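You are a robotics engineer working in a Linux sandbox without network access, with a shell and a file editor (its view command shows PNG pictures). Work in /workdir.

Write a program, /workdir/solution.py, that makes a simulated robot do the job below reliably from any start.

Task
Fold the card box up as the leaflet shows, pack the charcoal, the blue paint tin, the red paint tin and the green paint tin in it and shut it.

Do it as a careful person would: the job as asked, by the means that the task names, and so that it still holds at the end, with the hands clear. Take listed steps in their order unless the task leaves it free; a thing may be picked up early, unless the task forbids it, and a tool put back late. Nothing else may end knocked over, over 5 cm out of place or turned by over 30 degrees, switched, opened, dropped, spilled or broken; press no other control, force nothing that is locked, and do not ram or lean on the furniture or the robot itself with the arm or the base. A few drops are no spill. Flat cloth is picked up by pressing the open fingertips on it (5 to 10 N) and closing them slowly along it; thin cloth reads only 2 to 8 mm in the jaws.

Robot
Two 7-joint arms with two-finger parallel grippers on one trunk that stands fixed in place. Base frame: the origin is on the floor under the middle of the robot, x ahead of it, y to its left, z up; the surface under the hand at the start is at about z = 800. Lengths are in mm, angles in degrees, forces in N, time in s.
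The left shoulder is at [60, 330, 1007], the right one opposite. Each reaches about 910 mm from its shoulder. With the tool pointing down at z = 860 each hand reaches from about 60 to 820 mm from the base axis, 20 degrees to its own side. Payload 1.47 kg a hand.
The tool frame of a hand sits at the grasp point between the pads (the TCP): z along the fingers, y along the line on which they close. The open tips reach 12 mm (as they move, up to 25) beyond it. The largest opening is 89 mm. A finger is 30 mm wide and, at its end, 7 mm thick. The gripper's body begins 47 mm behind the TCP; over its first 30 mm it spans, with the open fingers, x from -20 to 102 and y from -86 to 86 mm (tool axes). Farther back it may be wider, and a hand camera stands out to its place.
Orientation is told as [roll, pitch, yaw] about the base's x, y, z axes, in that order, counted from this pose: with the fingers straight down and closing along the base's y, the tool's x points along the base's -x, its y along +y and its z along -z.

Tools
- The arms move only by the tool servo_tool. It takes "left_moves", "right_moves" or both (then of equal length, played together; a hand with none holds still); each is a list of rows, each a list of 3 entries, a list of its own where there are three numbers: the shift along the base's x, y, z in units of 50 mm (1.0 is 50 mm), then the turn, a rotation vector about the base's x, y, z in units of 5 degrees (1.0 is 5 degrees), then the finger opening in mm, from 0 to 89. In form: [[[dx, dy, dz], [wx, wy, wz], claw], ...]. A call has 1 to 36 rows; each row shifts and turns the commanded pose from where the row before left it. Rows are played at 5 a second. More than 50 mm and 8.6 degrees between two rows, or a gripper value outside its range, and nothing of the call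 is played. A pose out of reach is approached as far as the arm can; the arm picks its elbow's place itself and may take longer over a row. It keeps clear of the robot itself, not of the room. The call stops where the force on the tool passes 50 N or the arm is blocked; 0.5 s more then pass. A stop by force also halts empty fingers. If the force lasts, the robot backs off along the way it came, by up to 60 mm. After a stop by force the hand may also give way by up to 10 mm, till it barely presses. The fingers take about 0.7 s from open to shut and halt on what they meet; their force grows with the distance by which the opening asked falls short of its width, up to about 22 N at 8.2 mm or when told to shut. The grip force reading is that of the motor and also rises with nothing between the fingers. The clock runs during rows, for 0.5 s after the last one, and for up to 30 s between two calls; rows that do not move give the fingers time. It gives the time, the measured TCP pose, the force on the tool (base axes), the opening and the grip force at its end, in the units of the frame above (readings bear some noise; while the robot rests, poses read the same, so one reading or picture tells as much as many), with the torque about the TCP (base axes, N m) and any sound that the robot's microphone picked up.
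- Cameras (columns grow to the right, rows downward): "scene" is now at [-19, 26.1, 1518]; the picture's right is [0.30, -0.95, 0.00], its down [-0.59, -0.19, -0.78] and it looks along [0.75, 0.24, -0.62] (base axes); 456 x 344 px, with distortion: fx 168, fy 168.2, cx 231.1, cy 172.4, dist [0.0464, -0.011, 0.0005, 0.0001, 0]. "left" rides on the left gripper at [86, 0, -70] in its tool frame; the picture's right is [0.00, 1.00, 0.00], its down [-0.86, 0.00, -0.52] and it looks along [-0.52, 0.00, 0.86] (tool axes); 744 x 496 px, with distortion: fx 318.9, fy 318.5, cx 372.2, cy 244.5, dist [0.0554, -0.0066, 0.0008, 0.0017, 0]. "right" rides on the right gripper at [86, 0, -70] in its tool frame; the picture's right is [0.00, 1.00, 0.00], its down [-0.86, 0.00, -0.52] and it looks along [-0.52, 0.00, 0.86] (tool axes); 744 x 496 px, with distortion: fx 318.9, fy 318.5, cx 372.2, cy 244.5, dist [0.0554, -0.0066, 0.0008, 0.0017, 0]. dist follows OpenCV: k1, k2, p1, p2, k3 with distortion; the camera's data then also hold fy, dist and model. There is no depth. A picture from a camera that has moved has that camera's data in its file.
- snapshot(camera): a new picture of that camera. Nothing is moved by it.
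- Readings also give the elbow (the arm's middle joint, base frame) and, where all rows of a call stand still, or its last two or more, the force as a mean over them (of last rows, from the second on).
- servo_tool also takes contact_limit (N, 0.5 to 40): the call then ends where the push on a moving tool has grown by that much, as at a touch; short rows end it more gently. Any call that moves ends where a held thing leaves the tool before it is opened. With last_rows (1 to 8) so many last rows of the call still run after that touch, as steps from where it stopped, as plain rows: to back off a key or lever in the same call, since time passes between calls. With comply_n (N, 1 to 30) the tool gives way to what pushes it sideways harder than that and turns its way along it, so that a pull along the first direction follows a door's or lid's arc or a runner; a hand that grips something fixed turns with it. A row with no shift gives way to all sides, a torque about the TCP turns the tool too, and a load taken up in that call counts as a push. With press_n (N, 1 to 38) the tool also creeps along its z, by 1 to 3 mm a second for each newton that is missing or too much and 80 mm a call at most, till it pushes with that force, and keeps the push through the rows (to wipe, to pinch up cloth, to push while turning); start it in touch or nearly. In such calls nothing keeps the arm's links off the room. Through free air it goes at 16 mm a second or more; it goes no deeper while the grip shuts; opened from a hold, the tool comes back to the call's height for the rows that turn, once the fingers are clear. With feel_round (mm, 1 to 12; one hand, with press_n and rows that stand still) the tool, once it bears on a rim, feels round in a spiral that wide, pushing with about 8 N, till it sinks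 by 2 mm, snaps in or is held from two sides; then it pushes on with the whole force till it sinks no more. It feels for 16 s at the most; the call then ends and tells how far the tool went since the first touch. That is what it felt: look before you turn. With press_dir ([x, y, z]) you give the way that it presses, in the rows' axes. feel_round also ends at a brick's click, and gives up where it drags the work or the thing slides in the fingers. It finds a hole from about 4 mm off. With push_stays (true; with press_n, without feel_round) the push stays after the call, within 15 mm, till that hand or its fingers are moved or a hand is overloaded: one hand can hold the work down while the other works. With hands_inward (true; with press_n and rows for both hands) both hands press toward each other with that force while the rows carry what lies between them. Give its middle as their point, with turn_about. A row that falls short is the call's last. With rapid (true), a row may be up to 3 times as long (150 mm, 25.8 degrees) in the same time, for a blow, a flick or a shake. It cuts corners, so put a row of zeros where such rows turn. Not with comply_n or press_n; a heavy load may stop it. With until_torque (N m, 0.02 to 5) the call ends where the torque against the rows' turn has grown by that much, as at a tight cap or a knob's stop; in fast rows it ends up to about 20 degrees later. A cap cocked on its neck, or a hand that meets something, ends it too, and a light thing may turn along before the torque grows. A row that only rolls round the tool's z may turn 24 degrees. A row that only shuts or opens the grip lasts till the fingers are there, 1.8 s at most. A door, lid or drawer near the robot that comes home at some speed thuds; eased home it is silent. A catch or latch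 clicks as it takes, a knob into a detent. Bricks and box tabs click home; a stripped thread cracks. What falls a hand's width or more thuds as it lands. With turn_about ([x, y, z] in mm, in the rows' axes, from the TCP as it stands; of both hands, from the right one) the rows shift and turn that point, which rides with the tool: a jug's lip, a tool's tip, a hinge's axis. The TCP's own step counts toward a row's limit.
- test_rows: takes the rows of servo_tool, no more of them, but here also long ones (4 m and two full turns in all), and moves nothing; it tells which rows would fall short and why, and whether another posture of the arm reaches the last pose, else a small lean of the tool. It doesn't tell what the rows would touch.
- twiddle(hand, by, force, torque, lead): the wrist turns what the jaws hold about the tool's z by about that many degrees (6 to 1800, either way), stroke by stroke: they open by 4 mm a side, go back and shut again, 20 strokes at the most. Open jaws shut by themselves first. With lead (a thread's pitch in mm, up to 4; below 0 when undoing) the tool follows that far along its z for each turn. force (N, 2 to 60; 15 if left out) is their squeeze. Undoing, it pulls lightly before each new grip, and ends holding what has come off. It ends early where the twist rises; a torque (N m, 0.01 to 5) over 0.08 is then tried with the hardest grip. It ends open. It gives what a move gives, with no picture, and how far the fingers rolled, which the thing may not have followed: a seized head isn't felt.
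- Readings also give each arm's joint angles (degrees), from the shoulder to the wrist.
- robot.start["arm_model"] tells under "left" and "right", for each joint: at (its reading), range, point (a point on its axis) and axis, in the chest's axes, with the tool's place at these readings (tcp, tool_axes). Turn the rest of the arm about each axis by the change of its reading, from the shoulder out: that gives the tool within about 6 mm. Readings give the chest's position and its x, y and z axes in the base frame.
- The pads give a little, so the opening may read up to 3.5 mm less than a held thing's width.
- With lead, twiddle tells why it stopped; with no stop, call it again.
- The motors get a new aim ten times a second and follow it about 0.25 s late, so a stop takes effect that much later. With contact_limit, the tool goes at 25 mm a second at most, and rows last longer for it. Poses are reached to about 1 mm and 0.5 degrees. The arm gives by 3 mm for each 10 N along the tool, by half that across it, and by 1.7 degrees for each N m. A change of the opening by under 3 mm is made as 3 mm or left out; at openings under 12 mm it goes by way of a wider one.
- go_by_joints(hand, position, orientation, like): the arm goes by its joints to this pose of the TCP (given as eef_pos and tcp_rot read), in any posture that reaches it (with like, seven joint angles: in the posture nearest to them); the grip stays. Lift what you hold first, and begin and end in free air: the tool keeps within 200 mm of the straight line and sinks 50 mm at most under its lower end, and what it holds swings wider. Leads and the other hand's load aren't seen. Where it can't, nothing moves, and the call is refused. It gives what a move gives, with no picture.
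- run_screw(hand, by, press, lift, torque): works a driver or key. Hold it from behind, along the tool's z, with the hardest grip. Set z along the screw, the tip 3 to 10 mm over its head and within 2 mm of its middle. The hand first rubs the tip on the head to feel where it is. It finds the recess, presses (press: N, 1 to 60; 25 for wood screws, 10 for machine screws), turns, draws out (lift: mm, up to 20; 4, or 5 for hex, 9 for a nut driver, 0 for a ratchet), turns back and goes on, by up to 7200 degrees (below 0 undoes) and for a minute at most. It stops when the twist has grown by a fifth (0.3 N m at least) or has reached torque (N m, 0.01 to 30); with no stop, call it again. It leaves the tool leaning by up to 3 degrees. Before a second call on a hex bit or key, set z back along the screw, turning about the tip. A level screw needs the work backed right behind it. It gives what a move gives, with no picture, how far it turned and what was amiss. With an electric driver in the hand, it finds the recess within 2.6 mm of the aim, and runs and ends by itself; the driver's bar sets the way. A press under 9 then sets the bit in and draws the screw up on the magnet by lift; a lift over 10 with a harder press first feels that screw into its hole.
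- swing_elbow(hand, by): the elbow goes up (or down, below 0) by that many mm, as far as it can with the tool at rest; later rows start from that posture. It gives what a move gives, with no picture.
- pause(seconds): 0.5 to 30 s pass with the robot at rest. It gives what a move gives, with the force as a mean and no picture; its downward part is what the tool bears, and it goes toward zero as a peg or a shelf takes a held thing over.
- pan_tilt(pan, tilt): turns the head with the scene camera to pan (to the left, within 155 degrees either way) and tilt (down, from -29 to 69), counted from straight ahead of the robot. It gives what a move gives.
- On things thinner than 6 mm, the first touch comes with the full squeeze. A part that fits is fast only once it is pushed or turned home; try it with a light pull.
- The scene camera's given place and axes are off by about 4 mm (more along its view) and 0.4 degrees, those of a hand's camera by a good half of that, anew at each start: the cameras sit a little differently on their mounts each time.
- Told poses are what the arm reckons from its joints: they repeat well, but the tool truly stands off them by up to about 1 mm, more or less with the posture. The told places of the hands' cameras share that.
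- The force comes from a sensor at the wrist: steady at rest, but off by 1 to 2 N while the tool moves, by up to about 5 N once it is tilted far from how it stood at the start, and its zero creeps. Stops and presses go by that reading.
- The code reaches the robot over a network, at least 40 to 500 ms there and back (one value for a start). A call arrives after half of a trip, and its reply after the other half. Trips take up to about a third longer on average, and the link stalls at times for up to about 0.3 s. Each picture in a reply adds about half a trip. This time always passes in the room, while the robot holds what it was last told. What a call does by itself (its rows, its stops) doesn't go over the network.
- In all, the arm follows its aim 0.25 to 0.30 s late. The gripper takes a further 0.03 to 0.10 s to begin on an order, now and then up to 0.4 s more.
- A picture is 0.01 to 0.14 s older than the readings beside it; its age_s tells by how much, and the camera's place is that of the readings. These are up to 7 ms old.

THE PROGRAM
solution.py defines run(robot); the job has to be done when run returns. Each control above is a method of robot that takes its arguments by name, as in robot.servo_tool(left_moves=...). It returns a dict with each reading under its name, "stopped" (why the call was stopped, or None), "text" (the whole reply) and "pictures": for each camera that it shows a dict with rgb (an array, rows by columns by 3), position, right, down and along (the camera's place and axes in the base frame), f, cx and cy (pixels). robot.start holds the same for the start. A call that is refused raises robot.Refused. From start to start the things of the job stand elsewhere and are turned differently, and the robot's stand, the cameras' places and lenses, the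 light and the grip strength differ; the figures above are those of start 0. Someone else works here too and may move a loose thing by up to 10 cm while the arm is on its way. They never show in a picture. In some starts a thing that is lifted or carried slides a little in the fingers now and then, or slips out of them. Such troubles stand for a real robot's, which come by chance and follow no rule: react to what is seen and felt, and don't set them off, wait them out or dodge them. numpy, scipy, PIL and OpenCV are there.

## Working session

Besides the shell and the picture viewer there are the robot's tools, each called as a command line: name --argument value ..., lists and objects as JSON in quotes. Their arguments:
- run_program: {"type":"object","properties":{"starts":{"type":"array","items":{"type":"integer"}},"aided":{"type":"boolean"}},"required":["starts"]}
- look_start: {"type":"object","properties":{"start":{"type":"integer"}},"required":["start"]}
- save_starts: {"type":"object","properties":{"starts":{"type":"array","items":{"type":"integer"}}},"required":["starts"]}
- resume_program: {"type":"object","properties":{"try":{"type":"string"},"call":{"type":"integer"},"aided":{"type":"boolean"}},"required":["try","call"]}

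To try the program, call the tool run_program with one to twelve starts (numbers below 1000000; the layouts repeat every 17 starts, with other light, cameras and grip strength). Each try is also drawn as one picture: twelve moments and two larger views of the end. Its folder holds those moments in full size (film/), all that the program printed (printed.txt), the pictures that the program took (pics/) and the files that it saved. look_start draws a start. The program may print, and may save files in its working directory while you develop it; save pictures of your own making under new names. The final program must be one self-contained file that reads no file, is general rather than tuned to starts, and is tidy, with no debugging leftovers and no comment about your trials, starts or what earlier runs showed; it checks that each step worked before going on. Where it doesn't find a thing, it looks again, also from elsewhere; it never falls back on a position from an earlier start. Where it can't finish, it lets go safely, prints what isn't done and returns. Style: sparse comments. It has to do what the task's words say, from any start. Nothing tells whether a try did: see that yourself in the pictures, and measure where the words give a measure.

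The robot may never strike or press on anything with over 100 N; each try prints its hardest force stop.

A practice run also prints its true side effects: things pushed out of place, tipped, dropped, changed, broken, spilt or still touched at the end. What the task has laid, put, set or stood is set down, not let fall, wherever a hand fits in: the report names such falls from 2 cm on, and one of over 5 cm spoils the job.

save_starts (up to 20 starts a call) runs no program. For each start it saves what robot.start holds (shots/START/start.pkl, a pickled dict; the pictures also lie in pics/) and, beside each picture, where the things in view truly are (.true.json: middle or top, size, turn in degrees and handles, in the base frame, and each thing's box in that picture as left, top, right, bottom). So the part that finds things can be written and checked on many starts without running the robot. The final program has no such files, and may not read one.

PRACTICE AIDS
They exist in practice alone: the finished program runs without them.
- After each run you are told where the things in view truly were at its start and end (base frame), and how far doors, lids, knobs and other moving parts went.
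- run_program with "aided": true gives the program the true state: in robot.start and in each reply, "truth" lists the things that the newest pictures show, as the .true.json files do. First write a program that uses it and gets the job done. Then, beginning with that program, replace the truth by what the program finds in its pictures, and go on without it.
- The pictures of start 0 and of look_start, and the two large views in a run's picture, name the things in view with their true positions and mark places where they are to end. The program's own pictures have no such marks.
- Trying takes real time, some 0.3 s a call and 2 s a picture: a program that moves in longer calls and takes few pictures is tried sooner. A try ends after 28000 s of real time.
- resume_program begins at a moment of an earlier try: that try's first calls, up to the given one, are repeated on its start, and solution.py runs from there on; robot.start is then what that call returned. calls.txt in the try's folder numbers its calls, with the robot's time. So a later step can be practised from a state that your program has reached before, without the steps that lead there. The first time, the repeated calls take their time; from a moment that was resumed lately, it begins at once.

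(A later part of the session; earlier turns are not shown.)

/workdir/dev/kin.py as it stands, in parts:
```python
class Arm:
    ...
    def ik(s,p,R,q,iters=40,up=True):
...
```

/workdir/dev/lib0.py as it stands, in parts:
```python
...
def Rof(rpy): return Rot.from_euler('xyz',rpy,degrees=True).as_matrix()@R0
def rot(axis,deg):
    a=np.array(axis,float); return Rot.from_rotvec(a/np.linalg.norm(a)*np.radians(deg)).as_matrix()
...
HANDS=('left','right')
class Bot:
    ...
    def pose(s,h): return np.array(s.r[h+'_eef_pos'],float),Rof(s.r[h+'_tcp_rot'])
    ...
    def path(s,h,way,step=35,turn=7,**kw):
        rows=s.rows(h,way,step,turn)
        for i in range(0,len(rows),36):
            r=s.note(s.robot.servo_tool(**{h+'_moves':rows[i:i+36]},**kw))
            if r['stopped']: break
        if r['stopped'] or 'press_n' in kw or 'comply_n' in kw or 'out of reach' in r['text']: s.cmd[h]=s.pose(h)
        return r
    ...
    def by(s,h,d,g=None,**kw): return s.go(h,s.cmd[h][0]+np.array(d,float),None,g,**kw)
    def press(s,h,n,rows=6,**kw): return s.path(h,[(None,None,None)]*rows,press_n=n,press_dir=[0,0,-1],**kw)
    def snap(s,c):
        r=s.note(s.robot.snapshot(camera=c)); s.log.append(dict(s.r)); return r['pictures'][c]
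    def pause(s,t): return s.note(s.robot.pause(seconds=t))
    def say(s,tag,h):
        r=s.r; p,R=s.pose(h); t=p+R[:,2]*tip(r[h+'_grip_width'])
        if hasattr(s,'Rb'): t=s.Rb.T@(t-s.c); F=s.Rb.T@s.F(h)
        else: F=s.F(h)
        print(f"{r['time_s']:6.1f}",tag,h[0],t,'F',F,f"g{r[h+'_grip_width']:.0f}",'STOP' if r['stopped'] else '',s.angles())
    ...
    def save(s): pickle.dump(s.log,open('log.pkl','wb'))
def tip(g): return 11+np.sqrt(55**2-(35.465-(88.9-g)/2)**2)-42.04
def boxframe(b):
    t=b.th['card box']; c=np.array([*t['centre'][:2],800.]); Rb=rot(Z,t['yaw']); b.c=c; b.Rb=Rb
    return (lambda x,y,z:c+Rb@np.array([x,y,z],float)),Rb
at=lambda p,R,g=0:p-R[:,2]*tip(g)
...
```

```bash
cd /workdir; sed -n 10,18p runs/011_start5/calls.txt; cat > dev/e3.py <<'EOF'
def run(robot):
    b=Bot(robot)
    B,Rb=boxframe(b)
    Rl=Rb@Rof([0,0,270])   # tool +y = box +x
    P=lambda x,z,y=0:at(B(x+6,y,z),Rl)      # leading corner of the shut fingers
    def arc(th,r=40):
        a=np.radians(th); return P(91.5+r*np.cos(a)+1.5*np.sin(a),1.5+r*np.sin(a)-1.5*np.cos(a))
    b.path('left',[(b.pose('left')[0]+[0,0,40],None,0),(P(160,60),Rl,0),(P(160,8),None,None),(P(138,8),None,None)],step=15); b.say('under','left')
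    b.path('left',[(P(124,24),None,None),(P(105,38),None,None),(arc(90),None,None)],step=5); b.say('90','left')
    def back(tag='   back'):
        b.path('left',[(arc(100,42),None,None),(P(145,42),None,None)],step=8); b.say(tag,'left')
    def fold(th):
        b.path('left',[(arc(t),None,None) for t in np.arange(90,th+1,5)],step=8); b.say(f'fold{th}','left')
    def unfold(th):
        b.path('left',[(arc(t,41),None,None) for t in np.arange(th,100,-10)],step=8); back()
    back()
    for i in range(3):
        fold(110); back()
    fold(110); b.pause(5); b.say('5s','left'); back()
    fold(110); b.pause(25); b.say('25s','left'); back()
    b.pause(10); b.say('10s','left')
    for th in (130,145,160,170,180):
        fold(th); unfold(th)
    b.pause(10); b.say('10s','left')
    b.pause(30); b.say('40s','left')
    b.save()
EOF
cat dev/lib0.py dev/e3.py > solution.py
```

```text
10 29.0 s servo_tool
11 30.0 s servo_tool
12 31.1 s servo_tool
13 32.2 s servo_tool
14 34.4 s servo_tool
15 40.1 s pause
16 42.0 s servo_tool
17 43.2 s servo_tool
18 44.5 s servo_tool
```

resume_program --try "011_start5" --call 15 --aided true

```text
start 5: the program ran to its end; ended at 205 s after 33 calls; force stops 0; side effects: paint parcel is still touched; picture: runs/012_start5/film.png
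truly, at the start (base frame, mm): card box middle [488.0, 195.0, 801.0], turned -1.0 degrees; charcoal middle [533.0, -293.0, 819.0], turned -12.0 degrees; card box inside top [488.0, 197.0, 803.0], turned -1.0 degrees; blue paint tin middle [551.0, -91.0, 819.0], turned -25.0 degrees; red paint tin middle [602.0, -169.0, 819.0], turned -10.0 degrees; green paint tin middle [519.0, -211.0, 819.0], turned 5.0 degrees; card box left side middle [371.0, 198.0, 801.0], turned to 0.0 degrees (shut 90.0, open 0.0); card box left front ear middle [368.0, 90.0, 801.0], turned to -0.0 degrees (shut 90.0, open 0.0); goods board middle [559.0, -197.0, 804.0], turned -15.0 degrees; card box front wall middle [485.0, 88.0, 801.0], turned to -0.0 degrees (shut 90.0, open 0.0); card box wall top middle [485.0, 59.0, 801.0], turned to -0.0 degrees (shut 90.0, open 0.0); card box left back ear middle [374.0, 305.0, 801.0], turned to 0.0 degrees (shut 90.0, open 0.0); card box inner wall middle [484.0, 31.0, 801.0], turned to -0.0 degrees (shut 90.0, open 0.0); card box back wall middle [491.0, 302.0, 801.0], turned to -0.0 degrees (shut 90.0, open 0.0); card box right side middle [605.0, 192.0, 801.0], turned to 0.0 degrees (shut 90.0, open 0.0); card box right front ear middle [602.0, 85.0, 801.0], turned to -0.0 degrees (shut 90.0, open 0.0)
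truly, at the end (base frame, mm): card box middle [493.0, 200.0, 801.0], turned -2.0 degrees; charcoal middle [533.0, -293.0, 819.0], turned -12.0 degrees; card box inside top [493.0, 201.0, 803.0], turned -2.0 degrees; blue paint tin middle [551.0, -91.0, 819.0], turned -25.0 degrees; red paint tin middle [602.0, -169.0, 819.0], turned -10.0 degrees; green paint tin middle [519.0, -211.0, 819.0], turned 5.0 degrees; card box right side middle [601.0, 197.0, 821.0], turned to 49.1 degrees (shut 90.0, open 0.0); card box left side middle [375.0, 203.0, 802.0], turned to 0.0 degrees (shut 90.0, open 0.0); card box front wall middle [490.0, 92.0, 802.0], turned to 0.0 degrees (shut 90.0, open 0.0); card box left front ear middle [373.0, 96.0, 802.0], turned to -0.0 degrees (shut 90.0, open 0.0); card box right back ear middle [604.0, 303.0, 821.0], turned to 0.0 degrees (shut 90.0, open 0.0); card box right front ear middle [598.0, 89.0, 821.0], turned to 0.0 degrees (shut 90.0, open 0.0); card box wall top middle [489.0, 64.0, 802.0], turned to -0.0 degrees (shut 90.0, open 0.0); card box back wall middle [496.0, 307.0, 801.0], turned to 0.0 degrees (shut 90.0, open 0.0); card box left back ear middle [379.0, 310.0, 802.0], turned to 0.0 degrees (shut 90.0, open 0.0); card box inner wall middle [488.0, 35.0, 802.0], turned to -0.0 degrees (shut 90.0, open 0.0)
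truly, parts that move: card box left side turns from 90 (shut) to 0 (open) degrees: 0 at the start, 0 to 0 on the way, 0 at the end; card box left front ear turns from 90 (shut) to 0 (open) degrees: -0 at the start, -0 to -0 on the way, -0 at the end; card box front wall turns from 90 (shut) to 0 (open) degrees: -0 at the start, -0 to -0 on the way, 0 at the end; card box wall top turns from 90 (shut) to 0 (open) degrees: -0 at the start, -0 to -0 on the way, -0 at the end; card box left back ear turns from 90 (shut) to 0 (open) degrees: 0 at the start, 0 to 0 on the way, 0 at the end; card box inner wall turns from 90 (shut) to 0 (open) degrees: -0 at the start, -0 to -0 on the way, -0 at the end; card box back wall turns from 90 (shut) to 0 (open) degrees: -0 at the start, -0 to -0 on the way, 0 at the end; card box right side turns from 90 (shut) to 0 (open) degrees: 0 at the start, 0 to 97.8 on the way, 49.1 at the end
  43.6 under l [150.7  -0.9  13.3] F [10.3 -1.4  3.5] g0  rs=27 box 490 198 801 -1 t0
  46.8 90 l [99.4 -0.2 40.3] F [ 3.  -1.2 -1.2] g0  rs=98 box 490 198 801 -1 t0
  49.3    back l [151.1   0.7  42.2] F [-0.1  0.1  0.1] g0  rs=49 box 490 198 801 -1 t0
  52.2 fold110 l [84.7  0.8 40.1] F [ 0.1  0.1 -0.5] g0  rs=49 box 490 198 801 -1 t0
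  54.6    back l [150.8   0.5  42.4] F [-0.   0.3  0.2] g0  rs=49 box 490 198 801 -1 t0
  57.5 fold110 l [85.3  0.6 39.8] F [ 0.3  0.7 -0.5] g0  rs=49 box 490 198 801 -1 t0
  60.0    back l [150.8   0.5  42.4] F [-0.1  0.2 -0.1] g0  rs=49 box 491 198 801 -1 t0
  62.9 fold110 l [85.6  1.4 39.5] F [ 0.   0.  -0.2] g0  rs=49 box 491 198 801 -1 t0
  65.3    back l [150.9   0.9  42.7] F [-0.1  0.4 -0.1] g0  rs=49 box 491 198 801 -1 t0
  68.2 fold110 l [85.   1.  39.9] F [-0.1  0.3 -0.2] g0  rs=49 box 491 198 801 -1 t0
  73.9 5s l [85.2  0.9 40.1] F [-0.   0.2 -0.3] g0  rs=49 box 491 199 801 -1 t0
  76.3    back l [151.4   1.   43.2] F [-0.1  0.4 -0.1] g0  rs=49 box 491 199 801 -1 t0
  79.2 fold110 l [85.6  0.9 40.3] F [-0.   0.1 -0.2] g0  rs=49 box 491 199 801 -1 t0
 104.9 25s l [85.7  1.  40. ] F [ 0.   0.  -0.4] g0  rs=49 box 492 199 801 -1 t0
 107.3    back l [151.1   1.   42.2] F [-0.2 -0.1  0. ] g0  rs=49 box 492 199 801 -1 t0
 118.0 10s l [150.9   1.2  42.3] F [-0.3  0.2  0. ] g0  rs=49 box 492 199 801 -1 t0
 121.7 fold130 l [73.8  1.2 33.8] F [ 0.3 -0.3  0. ] g0  rs=49 box 492 199 801 -1 t0
 125.4    back l [151.3   1.4  42.9] F [0. 0. 0.] g0  rs=49 box 492 199 801 -2 t0
 129.7 fold145 l [66.4  1.9 26.4] F [ 0.1  0.1 -0.1] g0  rs=49 box 492 199 801 -2 t0
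 133.8    back l [151.2   1.7  43. ] F [-0.3 -0.1  0. ] g0  rs=49 box 492 199 801 -2 t0
 138.7 fold160 l [60.1  1.9 17.5] F [-0.2 -0.3  0.1] g0  rs=49 box 492 199 801 -2 t0
 143.0    back l [151.    1.5  43.7] F [-0.3 -0.2  0. ] g0  rs=49 box 492 199 801 -2 t0
 148.3 fold170 l [58.5  1.2 10.9] F [-0.2 -0.3  0. ] g0  rs=49 box 492 199 801 -2 t0
 152.9    back l [151.2   1.9  43.5] F [-0.4  0.1  0.3] g0  rs=49 box 492 199 801 -2 t0
 158.5 fold180 l [57.4  1.3  4.9] F [0.  0.  0.4] g0  rs=49 box 492 199 801 -2 t0
 163.3    back l [150.6   2.1  44. ] F [-0.4 -0.  -0.1] g0  rs=49 box 492 199 801 -2 t0
 173.9 10s l [150.8   1.7  44. ] F [-0.4  0.2  0. ] g0  rs=49 box 492 200 801 -2 t0
 204.6 40s l [150.8   1.7  44. ] F [-0.2  0.1 -0.1] g0  rs=49 box 493 200 801 -2 t0
```

```bash
cd /workdir; python3 - <<'EOF'
s=open('dev/e3.py').read()
s=s.replace("(arc(100,42),None,None),(P(145,42),None,None)]","(arc(100,38),None,None),(arc(70,38),None,None),(P(140,28),None,None)]").replace("r=40","r=38").replace("np.arange(90,th+1,5)","np.r_[60,75,np.arange(90,th+1,5)]").replace("arc(t,41)","arc(t,39)").replace("(P(105,38)","(P(105,34)")
open('dev/e3.py','w').write(s)
EOF
cat dev/lib0.py dev/e3.py > solution.py
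```

```text
(no output)
```

resume_program --try "011_start5" --call 15 --aided true

```text
start 5: the program ran to its end; ended at 207 s after 33 calls; force stops 0; side effects: paint parcel is still touched; picture: runs/013_start5/film.png
truly, at the start (base frame, mm): card box middle [488.0, 195.0, 801.0], turned -1.0 degrees; charcoal middle [533.0, -293.0, 819.0], turned -12.0 degrees; card box inside top [488.0, 197.0, 803.0], turned -1.0 degrees; blue paint tin middle [551.0, -91.0, 819.0], turned -25.0 degrees; red paint tin middle [602.0, -169.0, 819.0], turned -10.0 degrees; green paint tin middle [519.0, -211.0, 819.0], turned 5.0 degrees; card box left side middle [371.0, 198.0, 801.0], turned to 0.0 degrees (shut 90.0, open 0.0); card box left front ear middle [368.0, 90.0, 801.0], turned to -0.0 degrees (shut 90.0, open 0.0); goods board middle [559.0, -197.0, 804.0], turned -15.0 degrees; card box front wall middle [485.0, 88.0, 801.0], turned to -0.0 degrees (shut 90.0, open 0.0); card box wall top middle [485.0, 59.0, 801.0], turned to -0.0 degrees (shut 90.0, open 0.0); card box left back ear middle [374.0, 305.0, 801.0], turned to 0.0 degrees (shut 90.0, open 0.0); card box inner wall middle [484.0, 31.0, 801.0], turned to -0.0 degrees (shut 90.0, open 0.0); card box back wall middle [491.0, 302.0, 801.0], turned to -0.0 degrees (shut 90.0, open 0.0); card box right side middle [605.0, 192.0, 801.0], turned to 0.0 degrees (shut 90.0, open 0.0); card box right front ear middle [602.0, 85.0, 801.0], turned to -0.0 degrees (shut 90.0, open 0.0)
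truly, at the end (base frame, mm): card box middle [492.0, 200.0, 801.0], turned -2.0 degrees; charcoal middle [533.0, -293.0, 819.0], turned -12.0 degrees; card box inside top [492.0, 202.0, 803.0], turned -2.0 degrees; card box right side middle [585.0, 197.0, 827.0], turned to 86.3 degrees (shut 90.0, open 0.0); card box left side middle [375.0, 203.0, 802.0], turned to 0.0 degrees (shut 90.0, open 0.0); card box front wall middle [489.0, 93.0, 802.0], turned to 0.0 degrees (shut 90.0, open 0.0); card box left front ear middle [372.0, 96.0, 802.0], turned to -0.0 degrees (shut 90.0, open 0.0); card box right back ear middle [599.0, 302.0, 826.0], turned to -21.4 degrees (shut 90.0, open 0.0); card box right front ear middle [593.0, 92.0, 826.0], turned to -21.4 degrees (shut 90.0, open 0.0); card box wall top middle [489.0, 64.0, 802.0], turned to -0.0 degrees (shut 90.0, open 0.0); card box back wall middle [495.0, 307.0, 801.0], turned to 0.0 degrees (shut 90.0, open 0.0); card box left back ear middle [378.0, 310.0, 802.0], turned to 0.0 degrees (shut 90.0, open 0.0); card box inner wall middle [488.0, 35.0, 802.0], turned to -0.0 degrees (shut 90.0, open 0.0); card box right lid wing middle [605.0, 409.0, 802.0], turned to 0.0 degrees (shut 90.0, open 0.0); card box lid middle [498.0, 409.0, 802.0], turned to -0.0 degrees (shut 90.0, open 0.0); card box left lid wing middle [391.0, 415.0, 802.0], turned to 0.0 degrees (shut 90.0, open 0.0)
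truly, parts that move: card box left side turns from 90 (shut) to 0 (open) degrees: 0 at the start, 0 to 0 on the way, 0 at the end; card box left front ear turns from 90 (shut) to 0 (open) degrees: -0 at the start, -0 to -0 on the way, -0 at the end; card box front wall turns from 90 (shut) to 0 (open) degrees: -0 at the start, -0 to -0 on the way, 0 at the end; card box wall top turns from 90 (shut) to 0 (open) degrees: -0 at the start, -0 to -0 on the way, -0 at the end; card box left back ear turns from 90 (shut) to 0 (open) degrees: 0 at the start, 0 to 0 on the way, 0 at the end; card box inner wall turns from 90 (shut) to 0 (open) degrees: -0 at the start, -0 to -0 on the way, -0 at the end; card box back wall turns from 90 (shut) to 0 (open) degrees: -0 at the start, -0 to -0 on the way, 0 at the end; card box right side turns from 90 (shut) to 0 (open) degrees: 0 at the start, 0 to 148.9 on the way, 86.3 at the end
5] g0  rs=27 box 490 198 801 -1 t0
  46.8 90 l [100.   -0.   38.6] F [ 3.6  0.2 -1.9] g0  rs=97 box 490 198 801 -1 t0
  49.3    back l [145.7   0.6  27.9] F [-0.1  0.5 -0.1] g0  rs=49 box 490 198 801 -1 t0
  52.4 fold110 l [86.4  0.5 38. ] F [ 3.1  0.7 -0.1] g0  rs=114 box 490 198 801 -1 t0
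  54.8    back l [145.3   0.5  28.2] F [-0.5  0.2 -0.5] g0  rs=56 box 490 198 801 -1 t0
  57.9 fold110 l [87.3  1.2 38.3] F [3.  0.4 0.5] g0  rs=113 box 490 198 801 -1 t0
  60.4    back l [145.7   0.3  28.2] F [ 0.  -0.1  0.2] g0  rs=59 box 490 198 801 -1 t0
  63.5 fold110 l [87.1  1.1 37.8] F [ 3.3  0.6 -0.5] g0  rs=114 box 491 198 801 -1 t0
  65.9    back l [146.4   1.3  28.3] F [-0.3 -0.2 -0.2] g0  rs=61 box 491 198 801 -1 t0
  69.0 fold110 l [87.3  1.1 38.7] F [3.1 0.6 0.4] g0  rs=113 box 491 198 801 -1 t0
  74.7 5s l [86.9  1.2 38.5] F [2.6 0.7 0.3] g0  rs=114 box 491 199 801 -1 t0
  77.1    back l [145.7   1.2  28.5] F [-0.   0.1  0.1] g0  rs=66 box 491 199 801 -1 t0
  80.2 fold110 l [87.   1.4 38. ] F [ 3.1  0.1 -0.4] g0  rs=114 box 491 199 801 -1 t0
 105.9 25s l [87.   1.7 38.1] F [ 2.9  0.7 -0.2] g0  rs=114 box 491 199 801 -1 t0
 108.3    back l [146.2   1.7  28.8] F [-0.2  0.4 -0.4] g0  rs=67 box 491 199 801 -1 t0
 119.0 10s l [146.2   1.3  29. ] F [-0.4  0.1 -0.1] g0  rs=67 box 491 199 801 -1 t0
 122.9 fold130 l [75.3  2.1 33.2] F [1.6 0.6 2. ] g0  rs=129 box 491 199 801 -1 t0
 126.6    back l [146.    2.5  28.6] F [-0.3 -0.2  0.1] g0  rs=71 box 491 199 801 -1 t0
 131.1 fold145 l [70.4  2.7 28.7] F [4.6 0.4 3.4] g0  rbe=-4 rfe=-4 rs=137 box 491 199 801 -1 t0
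 135.4    back l [146.5   2.   28.8] F [-0.7  0.3 -0.3] g0  rbe=-1 rfe=-1 rs=76 box 491 199 801 -1 t0
 140.4 fold160 l [67.3  2.7 25.5] F [ 3.1  1.8 11.3] g0  rbe=-15 rfe=-15 rs=142 box 492 199 801 -1 t0
 144.8    back l [146.8   2.7  28.8] F [-0.3 -0.1 -0.1] g0  rbe=-5 rfe=-5 rs=80 box 492 199 801 -1 t0
 150.3 fold170 l [66.7  2.7 22.5] F [ 1.4  2.6 17.5] g0  rbe=-23 rfe=-23 rs=146 box 492 200 801 -1 t0
 154.8    back l [146.8   2.8  29.7] F [-0.5  0.2  0. ] g0  rbe=-10 rfe=-10 rs=83 box 492 200 801 -1 t0
 160.7 fold180 l [67.7  2.1 19.4] F [ 0.3  2.  22.7] g0  rbe=-34 rfe=-34 rs=149 box 492 200 801 -1 t0
 165.4    back l [146.9   2.6  29.8] F [-0.5  0.1  0. ] g0  rbe=-21 rfe=-21 rs=86 box 492 200 801 -1 t0
 176.1 10s l [146.7   2.7  29.9] F [-0.4 -0.1  0.2] g0  rbe=-21 rfe=-21 rs=86 box 492 200 801 -1 t0
 206.7 40s l [146.7   2.7  29.9] F [-0.5  0.1  0. ] g0  rbe=-21 rfe=-21 rs=86 box 492 200 801 -2 t0
```

```bash
cd /workdir
cat >> dev/lib0.py <<'EOF'
def tool(d,c):
    d=np.array(d,float); d/=np.linalg.norm(d); c=np.array(c,float); c-=d*(c@d); c/=np.linalg.norm(c)
    return np.column_stack([c,np.cross(d,c),d])
sin=lambda a:np.sin(np.radians(a)); cos=lambda a:np.cos(np.radians(a))
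EOF
cat > dev/ops.py <<'EOF'
class Job(Bot):
    def __init__(s,robot):
        super().__init__(robot)
        s.arm={h:Arm(ARM[h],np.array([0,0,1007.])) for h in HANDS}
        s.locate()
    def locate(s):
        if 'card box' not in s.now: print('box not in truth')
        s.B,_=boxframe(s)
    def W(s,p,R,g=0,off=0):
        # box-frame fingertip point -> waypoint; off: the point's place along the closing axis
        return (s.c+s.Rb@(np.array(p,float)-R[:,2]*tip(g)-R[:,1]*off),s.Rb@R,g)
    def fly(s,h,w,zmin=None):
        p,R,g=w; p0,Ra=s.cmd[h]
        if zmin is not None and p0[2]<zmin: s.path(h,[(np.r_[p0[:2],zmin],None,None)]); p0,Ra=s.cmd[h]
        arm=s.arm[h]; q=np.array(s.r[h+'_joint angles']); rng=arm.range.copy(); arm.range[6]=(-900,900)
        sw=Rot.from_matrix(R@Ra.T).as_rotvec()
        for k in np.linspace(0,1,9)[1:]:
            q,e,_=arm.ik(p0+(p-p0)*k,Rot.from_rotvec(sw*k).as_matrix()@Ra,q,15,up=False)
        arm.range[:]=rng
        extra=0 if abs(q[6])<176 else -360*np.sign(q[6])*(1 if h=='right' else -1)*np.sign(arm.axis[6]@arm.tool[:,2])*(1 if h=='right' else -1)
        n=12 if extra else 1
        return s.path(h,[(p0+(p-p0)*k,Rot.from_rotvec(sw*k).as_matrix()@Ra@rot(Z,extra*k),g) for k in np.linspace(0,1,n+1)[1:]],step=45,turn=8.4)
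    def hold(s,h,x,y,cam=-1,n=28):
        e=1 if h=='right' else -1
        R=tool([0,e*sin(35),-cos(35)],[cam,0,0])
        s.fly(h,s.W([x,y-e*20,130],R),950)
        s.path(h,[s.W([x,y,40],R),s.W([x,y,9],R)],step=25)
        s.press(h,n,6,push_stays=True); s.say('hold',h); s.locate()
    def lift(s,h,edge,u,L,R,force,top):
        # edge: point on the free edge; u: direction to the crease
        edge=np.array(edge,float); u=np.array(u,float); o=edge-u*14
        s.fly(h,s.W(o+[0,0,110],R),930)
        s.path(h,[s.W(o+[0,0,30],R),s.W(o+[0,0,6],R)],step=25)
        s.by(h,[0,0,-12],contact_limit=2,step=2); s.say('table',h)
        s.by(h,[0,0,-0.5])
        s.by(h,s.Rb@u*16,contact_limit=4,step=2); s.say('edge',h)
        d=list(s.Rb@u); p0=s.cmd[h][0]
        arc=lambda t:s.Rb@(u*L*(1-cos(t))+Z*(L-2)*sin(t))
        s.path(h,[(None,None,None)]*3+[(p0+arc(t),None,None) for t in np.arange(4,top+1,4)],press_n=force,press_dir=d); s.say('lifted',h)
        s.pause(2)
        s.by(h,-s.Rb@u*35,step=12); s.say('off',h); s.cmd[h]=s.pose(h)
    def side(s,sx,over=135):
        h='left'; R=tool(-Z,Y); u=-sx*X
        s.lift(h,[sx*142.5,-25,0],u,51,R,15,44)
        P=lambda x,z:s.W([sx*(x+6),25,z],R)
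        arc=lambda t,r=38:P(91.5+r*cos(t)+1.5*sin(t),1.5+r*sin(t)-1.5*cos(t))
        s.path(h,[P(160,30),P(156,5),P(146,5)],step=15)
        s.path(h,[P(137,12),P(125,23),P(110,31)]+[arc(t) for t in np.r_[np.arange(90,over,6),over]],step=6); s.say('over',h)
        s.pause(8); s.say('held',h)
        s.path(h,[arc(120,40),arc(100,42),P(125,42),P(125,110)],step=20); s.say('side',h); s.locate()
    def ear(s,h,sx,sy,over=147):
        R=tool(-Z,[0,sy,0]); e=-sx*np.sign(R[0,1]); z=14
        P=lambda x,y,g,z=z:s.W([sx*x,sy*y,z],R,g,e*g/2)     # middle of the inner pad
        s.fly(h,P(135,112,70,110),930)
        gend=3+58*sin(over)
        s.path(h,[P(130,112,70,40),P(130,112,70)],step=25)
        s.path(h,[P(100,116,70),P(80,112,70),P(66,100,70),P(56,85,70),P(50,65,60),P(48,45,50),P(50,35,44),P(93.5-gend,35,gend)],step=8); s.say('ear',h)
        s.pause(8); s.say('held',h)
        s.path(h,[P(50,40,60),P(45,65,70),P(48,90,70),P(60,108,70),P(60,108,70,110)],step=15); s.say('ear',h); s.locate()
EOF
python3 - <<'EOF'
import pickle
d=pickle.load(open('/workdir/shots/5/start.pkl','rb'))
open('/workdir/dev/armc.py','w').write('ARM='+repr(d['arm_model'])+'\n')
EOF
cat > dev/e4.py <<'EOF'
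def run(robot):
    b=Job(robot)
    b.fly('left',b.W([50,120,250],tool(-Z,Y)))
    b.hold('right',0,-30)
    b.side(1); b.side(-1)
    b.ear('left',1,1); b.ear('left',-1,1)
    b.fly('left',b.W([0,150,250],tool(-Z,Y)))
    b.by('right',[0,-30,130])
    b.fly('right',b.W([0,-220,200],tool(-Z,-Y)))
    b.hold('left',0,35,cam=1)
    b.ear('right',1,-1); b.ear('right',-1,-1)
    b.fly('right',b.W([0,-220,170],tool(-Z,-Y),89)); b.snap('right')
    b.save()
EOF
cat > dev/mk.sh <<'EOF'
cd /workdir; cat dev/lib0.py dev/kin.py dev/armc.py dev/ops.py dev/$1.py > solution.py
EOF
sh dev/mk.sh e4
```

```text
(no output)
```

run_program --starts '[5]' --aided true

```text
start 5: the program ran to its end; ended at 193 s after 59 calls; force stops 0; side effects: paint parcel is still touched; picture: runs/014_start5/film.png
truly, at the start (base frame, mm): card box middle [488.0, 195.0, 801.0], turned -1.0 degrees; charcoal middle [533.0, -293.0, 819.0], turned -12.0 degrees; card box inside top [488.0, 197.0, 803.0], turned -1.0 degrees; blue paint tin middle [551.0, -91.0, 819.0], turned -25.0 degrees; red paint tin middle [602.0, -169.0, 819.0], turned -10.0 degrees; green paint tin middle [519.0, -211.0, 819.0], turned 5.0 degrees; card box left side middle [371.0, 198.0, 801.0], turned to 0.0 degrees (shut 90.0, open 0.0); card box left front ear middle [368.0, 90.0, 801.0], turned to -0.0 degrees (shut 90.0, open 0.0); goods board middle [559.0, -197.0, 804.0], turned -15.0 degrees; card box front wall middle [485.0, 88.0, 801.0], turned to -0.0 degrees (shut 90.0, open 0.0); card box wall top middle [485.0, 59.0, 801.0], turned to -0.0 degrees (shut 90.0, open 0.0); card box left back ear middle [374.0, 305.0, 801.0], turned to 0.0 degrees (shut 90.0, open 0.0);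 card box inner wall middle [484.0, 31.0, 801.0], turned to -0.0 degrees (shut 90.0, open 0.0); card box back wall middle [491.0, 302.0, 801.0], turned to -0.0 degrees (shut 90.0, open 0.0); card box right side middle [605.0, 192.0, 801.0], turned to 0.0 degrees (shut 90.0, open 0.0); card box right front ear middle [602.0, 85.0, 801.0], turned to -0.0 degrees (shut 90.0, open 0.0)
truly, at the end (base frame, mm): card box middle [472.0, 199.0, 801.0], turned -4.0 degrees; charcoal middle [533.0, -293.0, 819.0], turned -12.0 degrees; card box inside top [473.0, 201.0, 803.0], turned -4.0 degrees; blue paint tin middle [551.0, -91.0, 819.0], turned -25.0 degrees; red paint tin middle [602.0, -169.0, 819.0], turned -10.0 degrees; green paint tin middle [519.0, -211.0, 819.0], turned 5.0 degrees; card box back wall middle [479.0, 306.0, 801.0], turned to 0.0 degrees (shut 90.0, open 0.0); card box left side middle [356.0, 207.0, 802.0], turned to 0.0 degrees (shut 90.0, open 0.0); card box right side middle [589.0, 192.0, 802.0], turned to 0.0 degrees (shut 90.0, open 0.0); card box left back ear middle [363.0, 314.0, 802.0], turned to 0.0 degrees (shut 90.0, open 0.0); card box right back ear middle [596.0, 298.0, 802.0], turned to 0.0 degrees (shut 90.0, open 0.0); card box front wall middle [465.0, 92.0, 802.0], turned to -0.0 degrees (shut 90.0, open 0.0); card box lid middle [486.0, 408.0, 802.0], turned to -0.0 degrees (shut 90.0, open 0.0); card box wall top middle [464.0, 63.0, 802.0], turned to -0.0 degrees (shut 90.0, open 0.0); card box inner wall middle [462.0, 35.0, 802.0], turned to -0.0 degrees (shut 90.0, open 0.0); card box left front ear middle [349.0, 100.0, 802.0], turned to 0.0 degrees (shut 90.0, open 0.0)
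truly, parts that move: card box left side turns from 90 (shut) to 0 (open) degrees: 0 at the start, 0 to 0 on the way, 0 at the end; card box left front ear turns from 90 (shut) to 0 (open) degrees: -0 at the start, -0 to -0 on the way, 0 at the end; card box front wall turns from 90 (shut) to 0 (open) degrees: -0 at the start, -0 to -0 on the way, -0 at the end; card box wall top turns from 90 (shut) to 0 (open) degrees: -0 at the start, -0 to -0 on the way, -0 at the end; card box left back ear turns from 90 (shut) to 0 (open) degrees: 0 at the start, 0 to 0 on the way, 0 at the end; card box inner wall turns from 90 (shut) to 0 (open) degrees: -0 at the start, -0 to -0 on the way, -0 at the end; card box back wall turns from 90 (shut) to 0 (open) degrees: -0 at the start, -0 to -0 on the way, 0 at the end; card box right side turns from 90 (shut) to 0 (open) degrees: 0 at the start, 0 to 0 on the way, 0 at the end
 1 (row 1: joint 7 at its end (1 is at the shoulder); short by 23.0 mm and 1.0 degrees)
  22.6 hold r [  0.3 -51.2  94.2] F [-0.1  0.1  0.1] g0   box 488 195 801 -1 t0
  29.6 table l [158.  -24.7  -0. ] F [-0.6 -0.   0.3] g0 STOP  box 488 195 801 -1 t0
  32.8 edge l [141.7 -24.3  -0. ] F [1.8 0.1 2.6] g0   box 482 196 802 -2 t0
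  36.3 lifted l [ 55.4 -25.4  33.6] F [-0.5  0.3  0. ] g0   box 467 199 802 -4 t0
  40.2 off l [ 91.1 -25.4  33.6] F [ 0.3 -0.2 -0.2] g0   box 467 199 802 -4 t0
  47.5 over l [71.5 25.4 29.5] F [-0.1  0.3  0. ] g0   box 467 199 802 -4 t0
  56.2 held l [71.5 25.6 29.5] F [ 0.1  0.4 -0.2] g0   box 467 199 802 -4 t0
  58.5 side l [130.4  25.5 110. ] F [-0.2  0.1 -0.5] g0   box 467 199 802 -4 t0
  64.3 table l [-156.5  -24.1   -6.4] F [0.2 0.3 0.2] g0   box 467 199 802 -4 t0
  66.5 edge l [-154.   -24.1   -6.4] F [-0.4  0.2 -0.1] g0 STOP  box 469 199 802 -3 t0
  70.0 lifted l [-101.   -24.7   27.4] F [-0.   0.2  0.3] g0   box 469 199 802 -3 t0
  73.9 off l [-135.9  -24.2   26.7] F [-0.3 -0.2 -0.4] g0   box 469 199 802 -3 t0
  80.6 over l [-71.3  25.2  29.9] F [-0.1  0.3 -0.3] g0   box 469 199 802 -3 t0
  89.3 held l [-71.5  25.1  29.9] F [-0.1 -0.1 -0.3] g0   box 469 199 802 -3 t0
  91.5 side l [-131.2   24.7  111.1] F [ 0.1  0.1 -0.2] g0   box 469 199 802 -3 t0
 100.5 ear l [76.1 34.4 14.4] F [-0.   0.3  0. ] g35   box 469 199 802 -3 t0
 109.2 held l [76.2 34.4 14.5] F [-0.   0.1 -0.1] g35   box 469 199 802 -3 t0
 112.7 ear l [ 95.7 107.4 110.5] F [-0.1 -0.1 -0.9] g70   box 469 199 802 -3 t0
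 122.3 ear l [-75.6  34.2  15.2] F [-0.3 -0.1 -0.2] g34   box 469 199 802 -3 t0
 130.9 held l [-75.5  34.4  15.2] F [-0.3 -0.  -0.1] g34   box 469 199 802 -3 t0
 134.4 ear l [-94.2 107.8 111. ] F [-0.5 -0.1  0. ] g70   box 469 199 802 -3 t0
   !! right hand out of reach, approached as far as the arm can: row 3 (row 3: joint 7 at its end (1 is at the shoulder); short by 17.0 mm and 0.0 degrees)
 147.3 hold l [ 0.4 34.5  4.5] F [-12.4  -0.9  28.2] g0   box 470 199 801 -3 t0
 156.3 ear r [ 75.  -35.4  13.8] F [ 0.1  0.3 -0.1] g35   box 471 199 801 -3 t0
 165.0 held r [ 74.9 -35.4  13.8] F [-0.   0.1  0. ] g35   box 471 199 801 -4 t0
 169.2 ear r [  93.8 -108.4  109.4] F [-0.2  0.2 -0.1] g70   box 472 199 801 -4 t0
 178.9 ear r [-77.  -34.6  12.9] F [0.2 0.2 0.4] g34   box 472 199 801 -4 t0
 187.5 held r [-77.3 -34.4  12.8] F [-0.1 -0.1  0.1] g34   box 472 199 801 -4 t0
 191.0 ear r [ -96.5 -107.4  109.4] F [-0.   0.4 -0.2] g70   box 472 199 801 -4 t0
```

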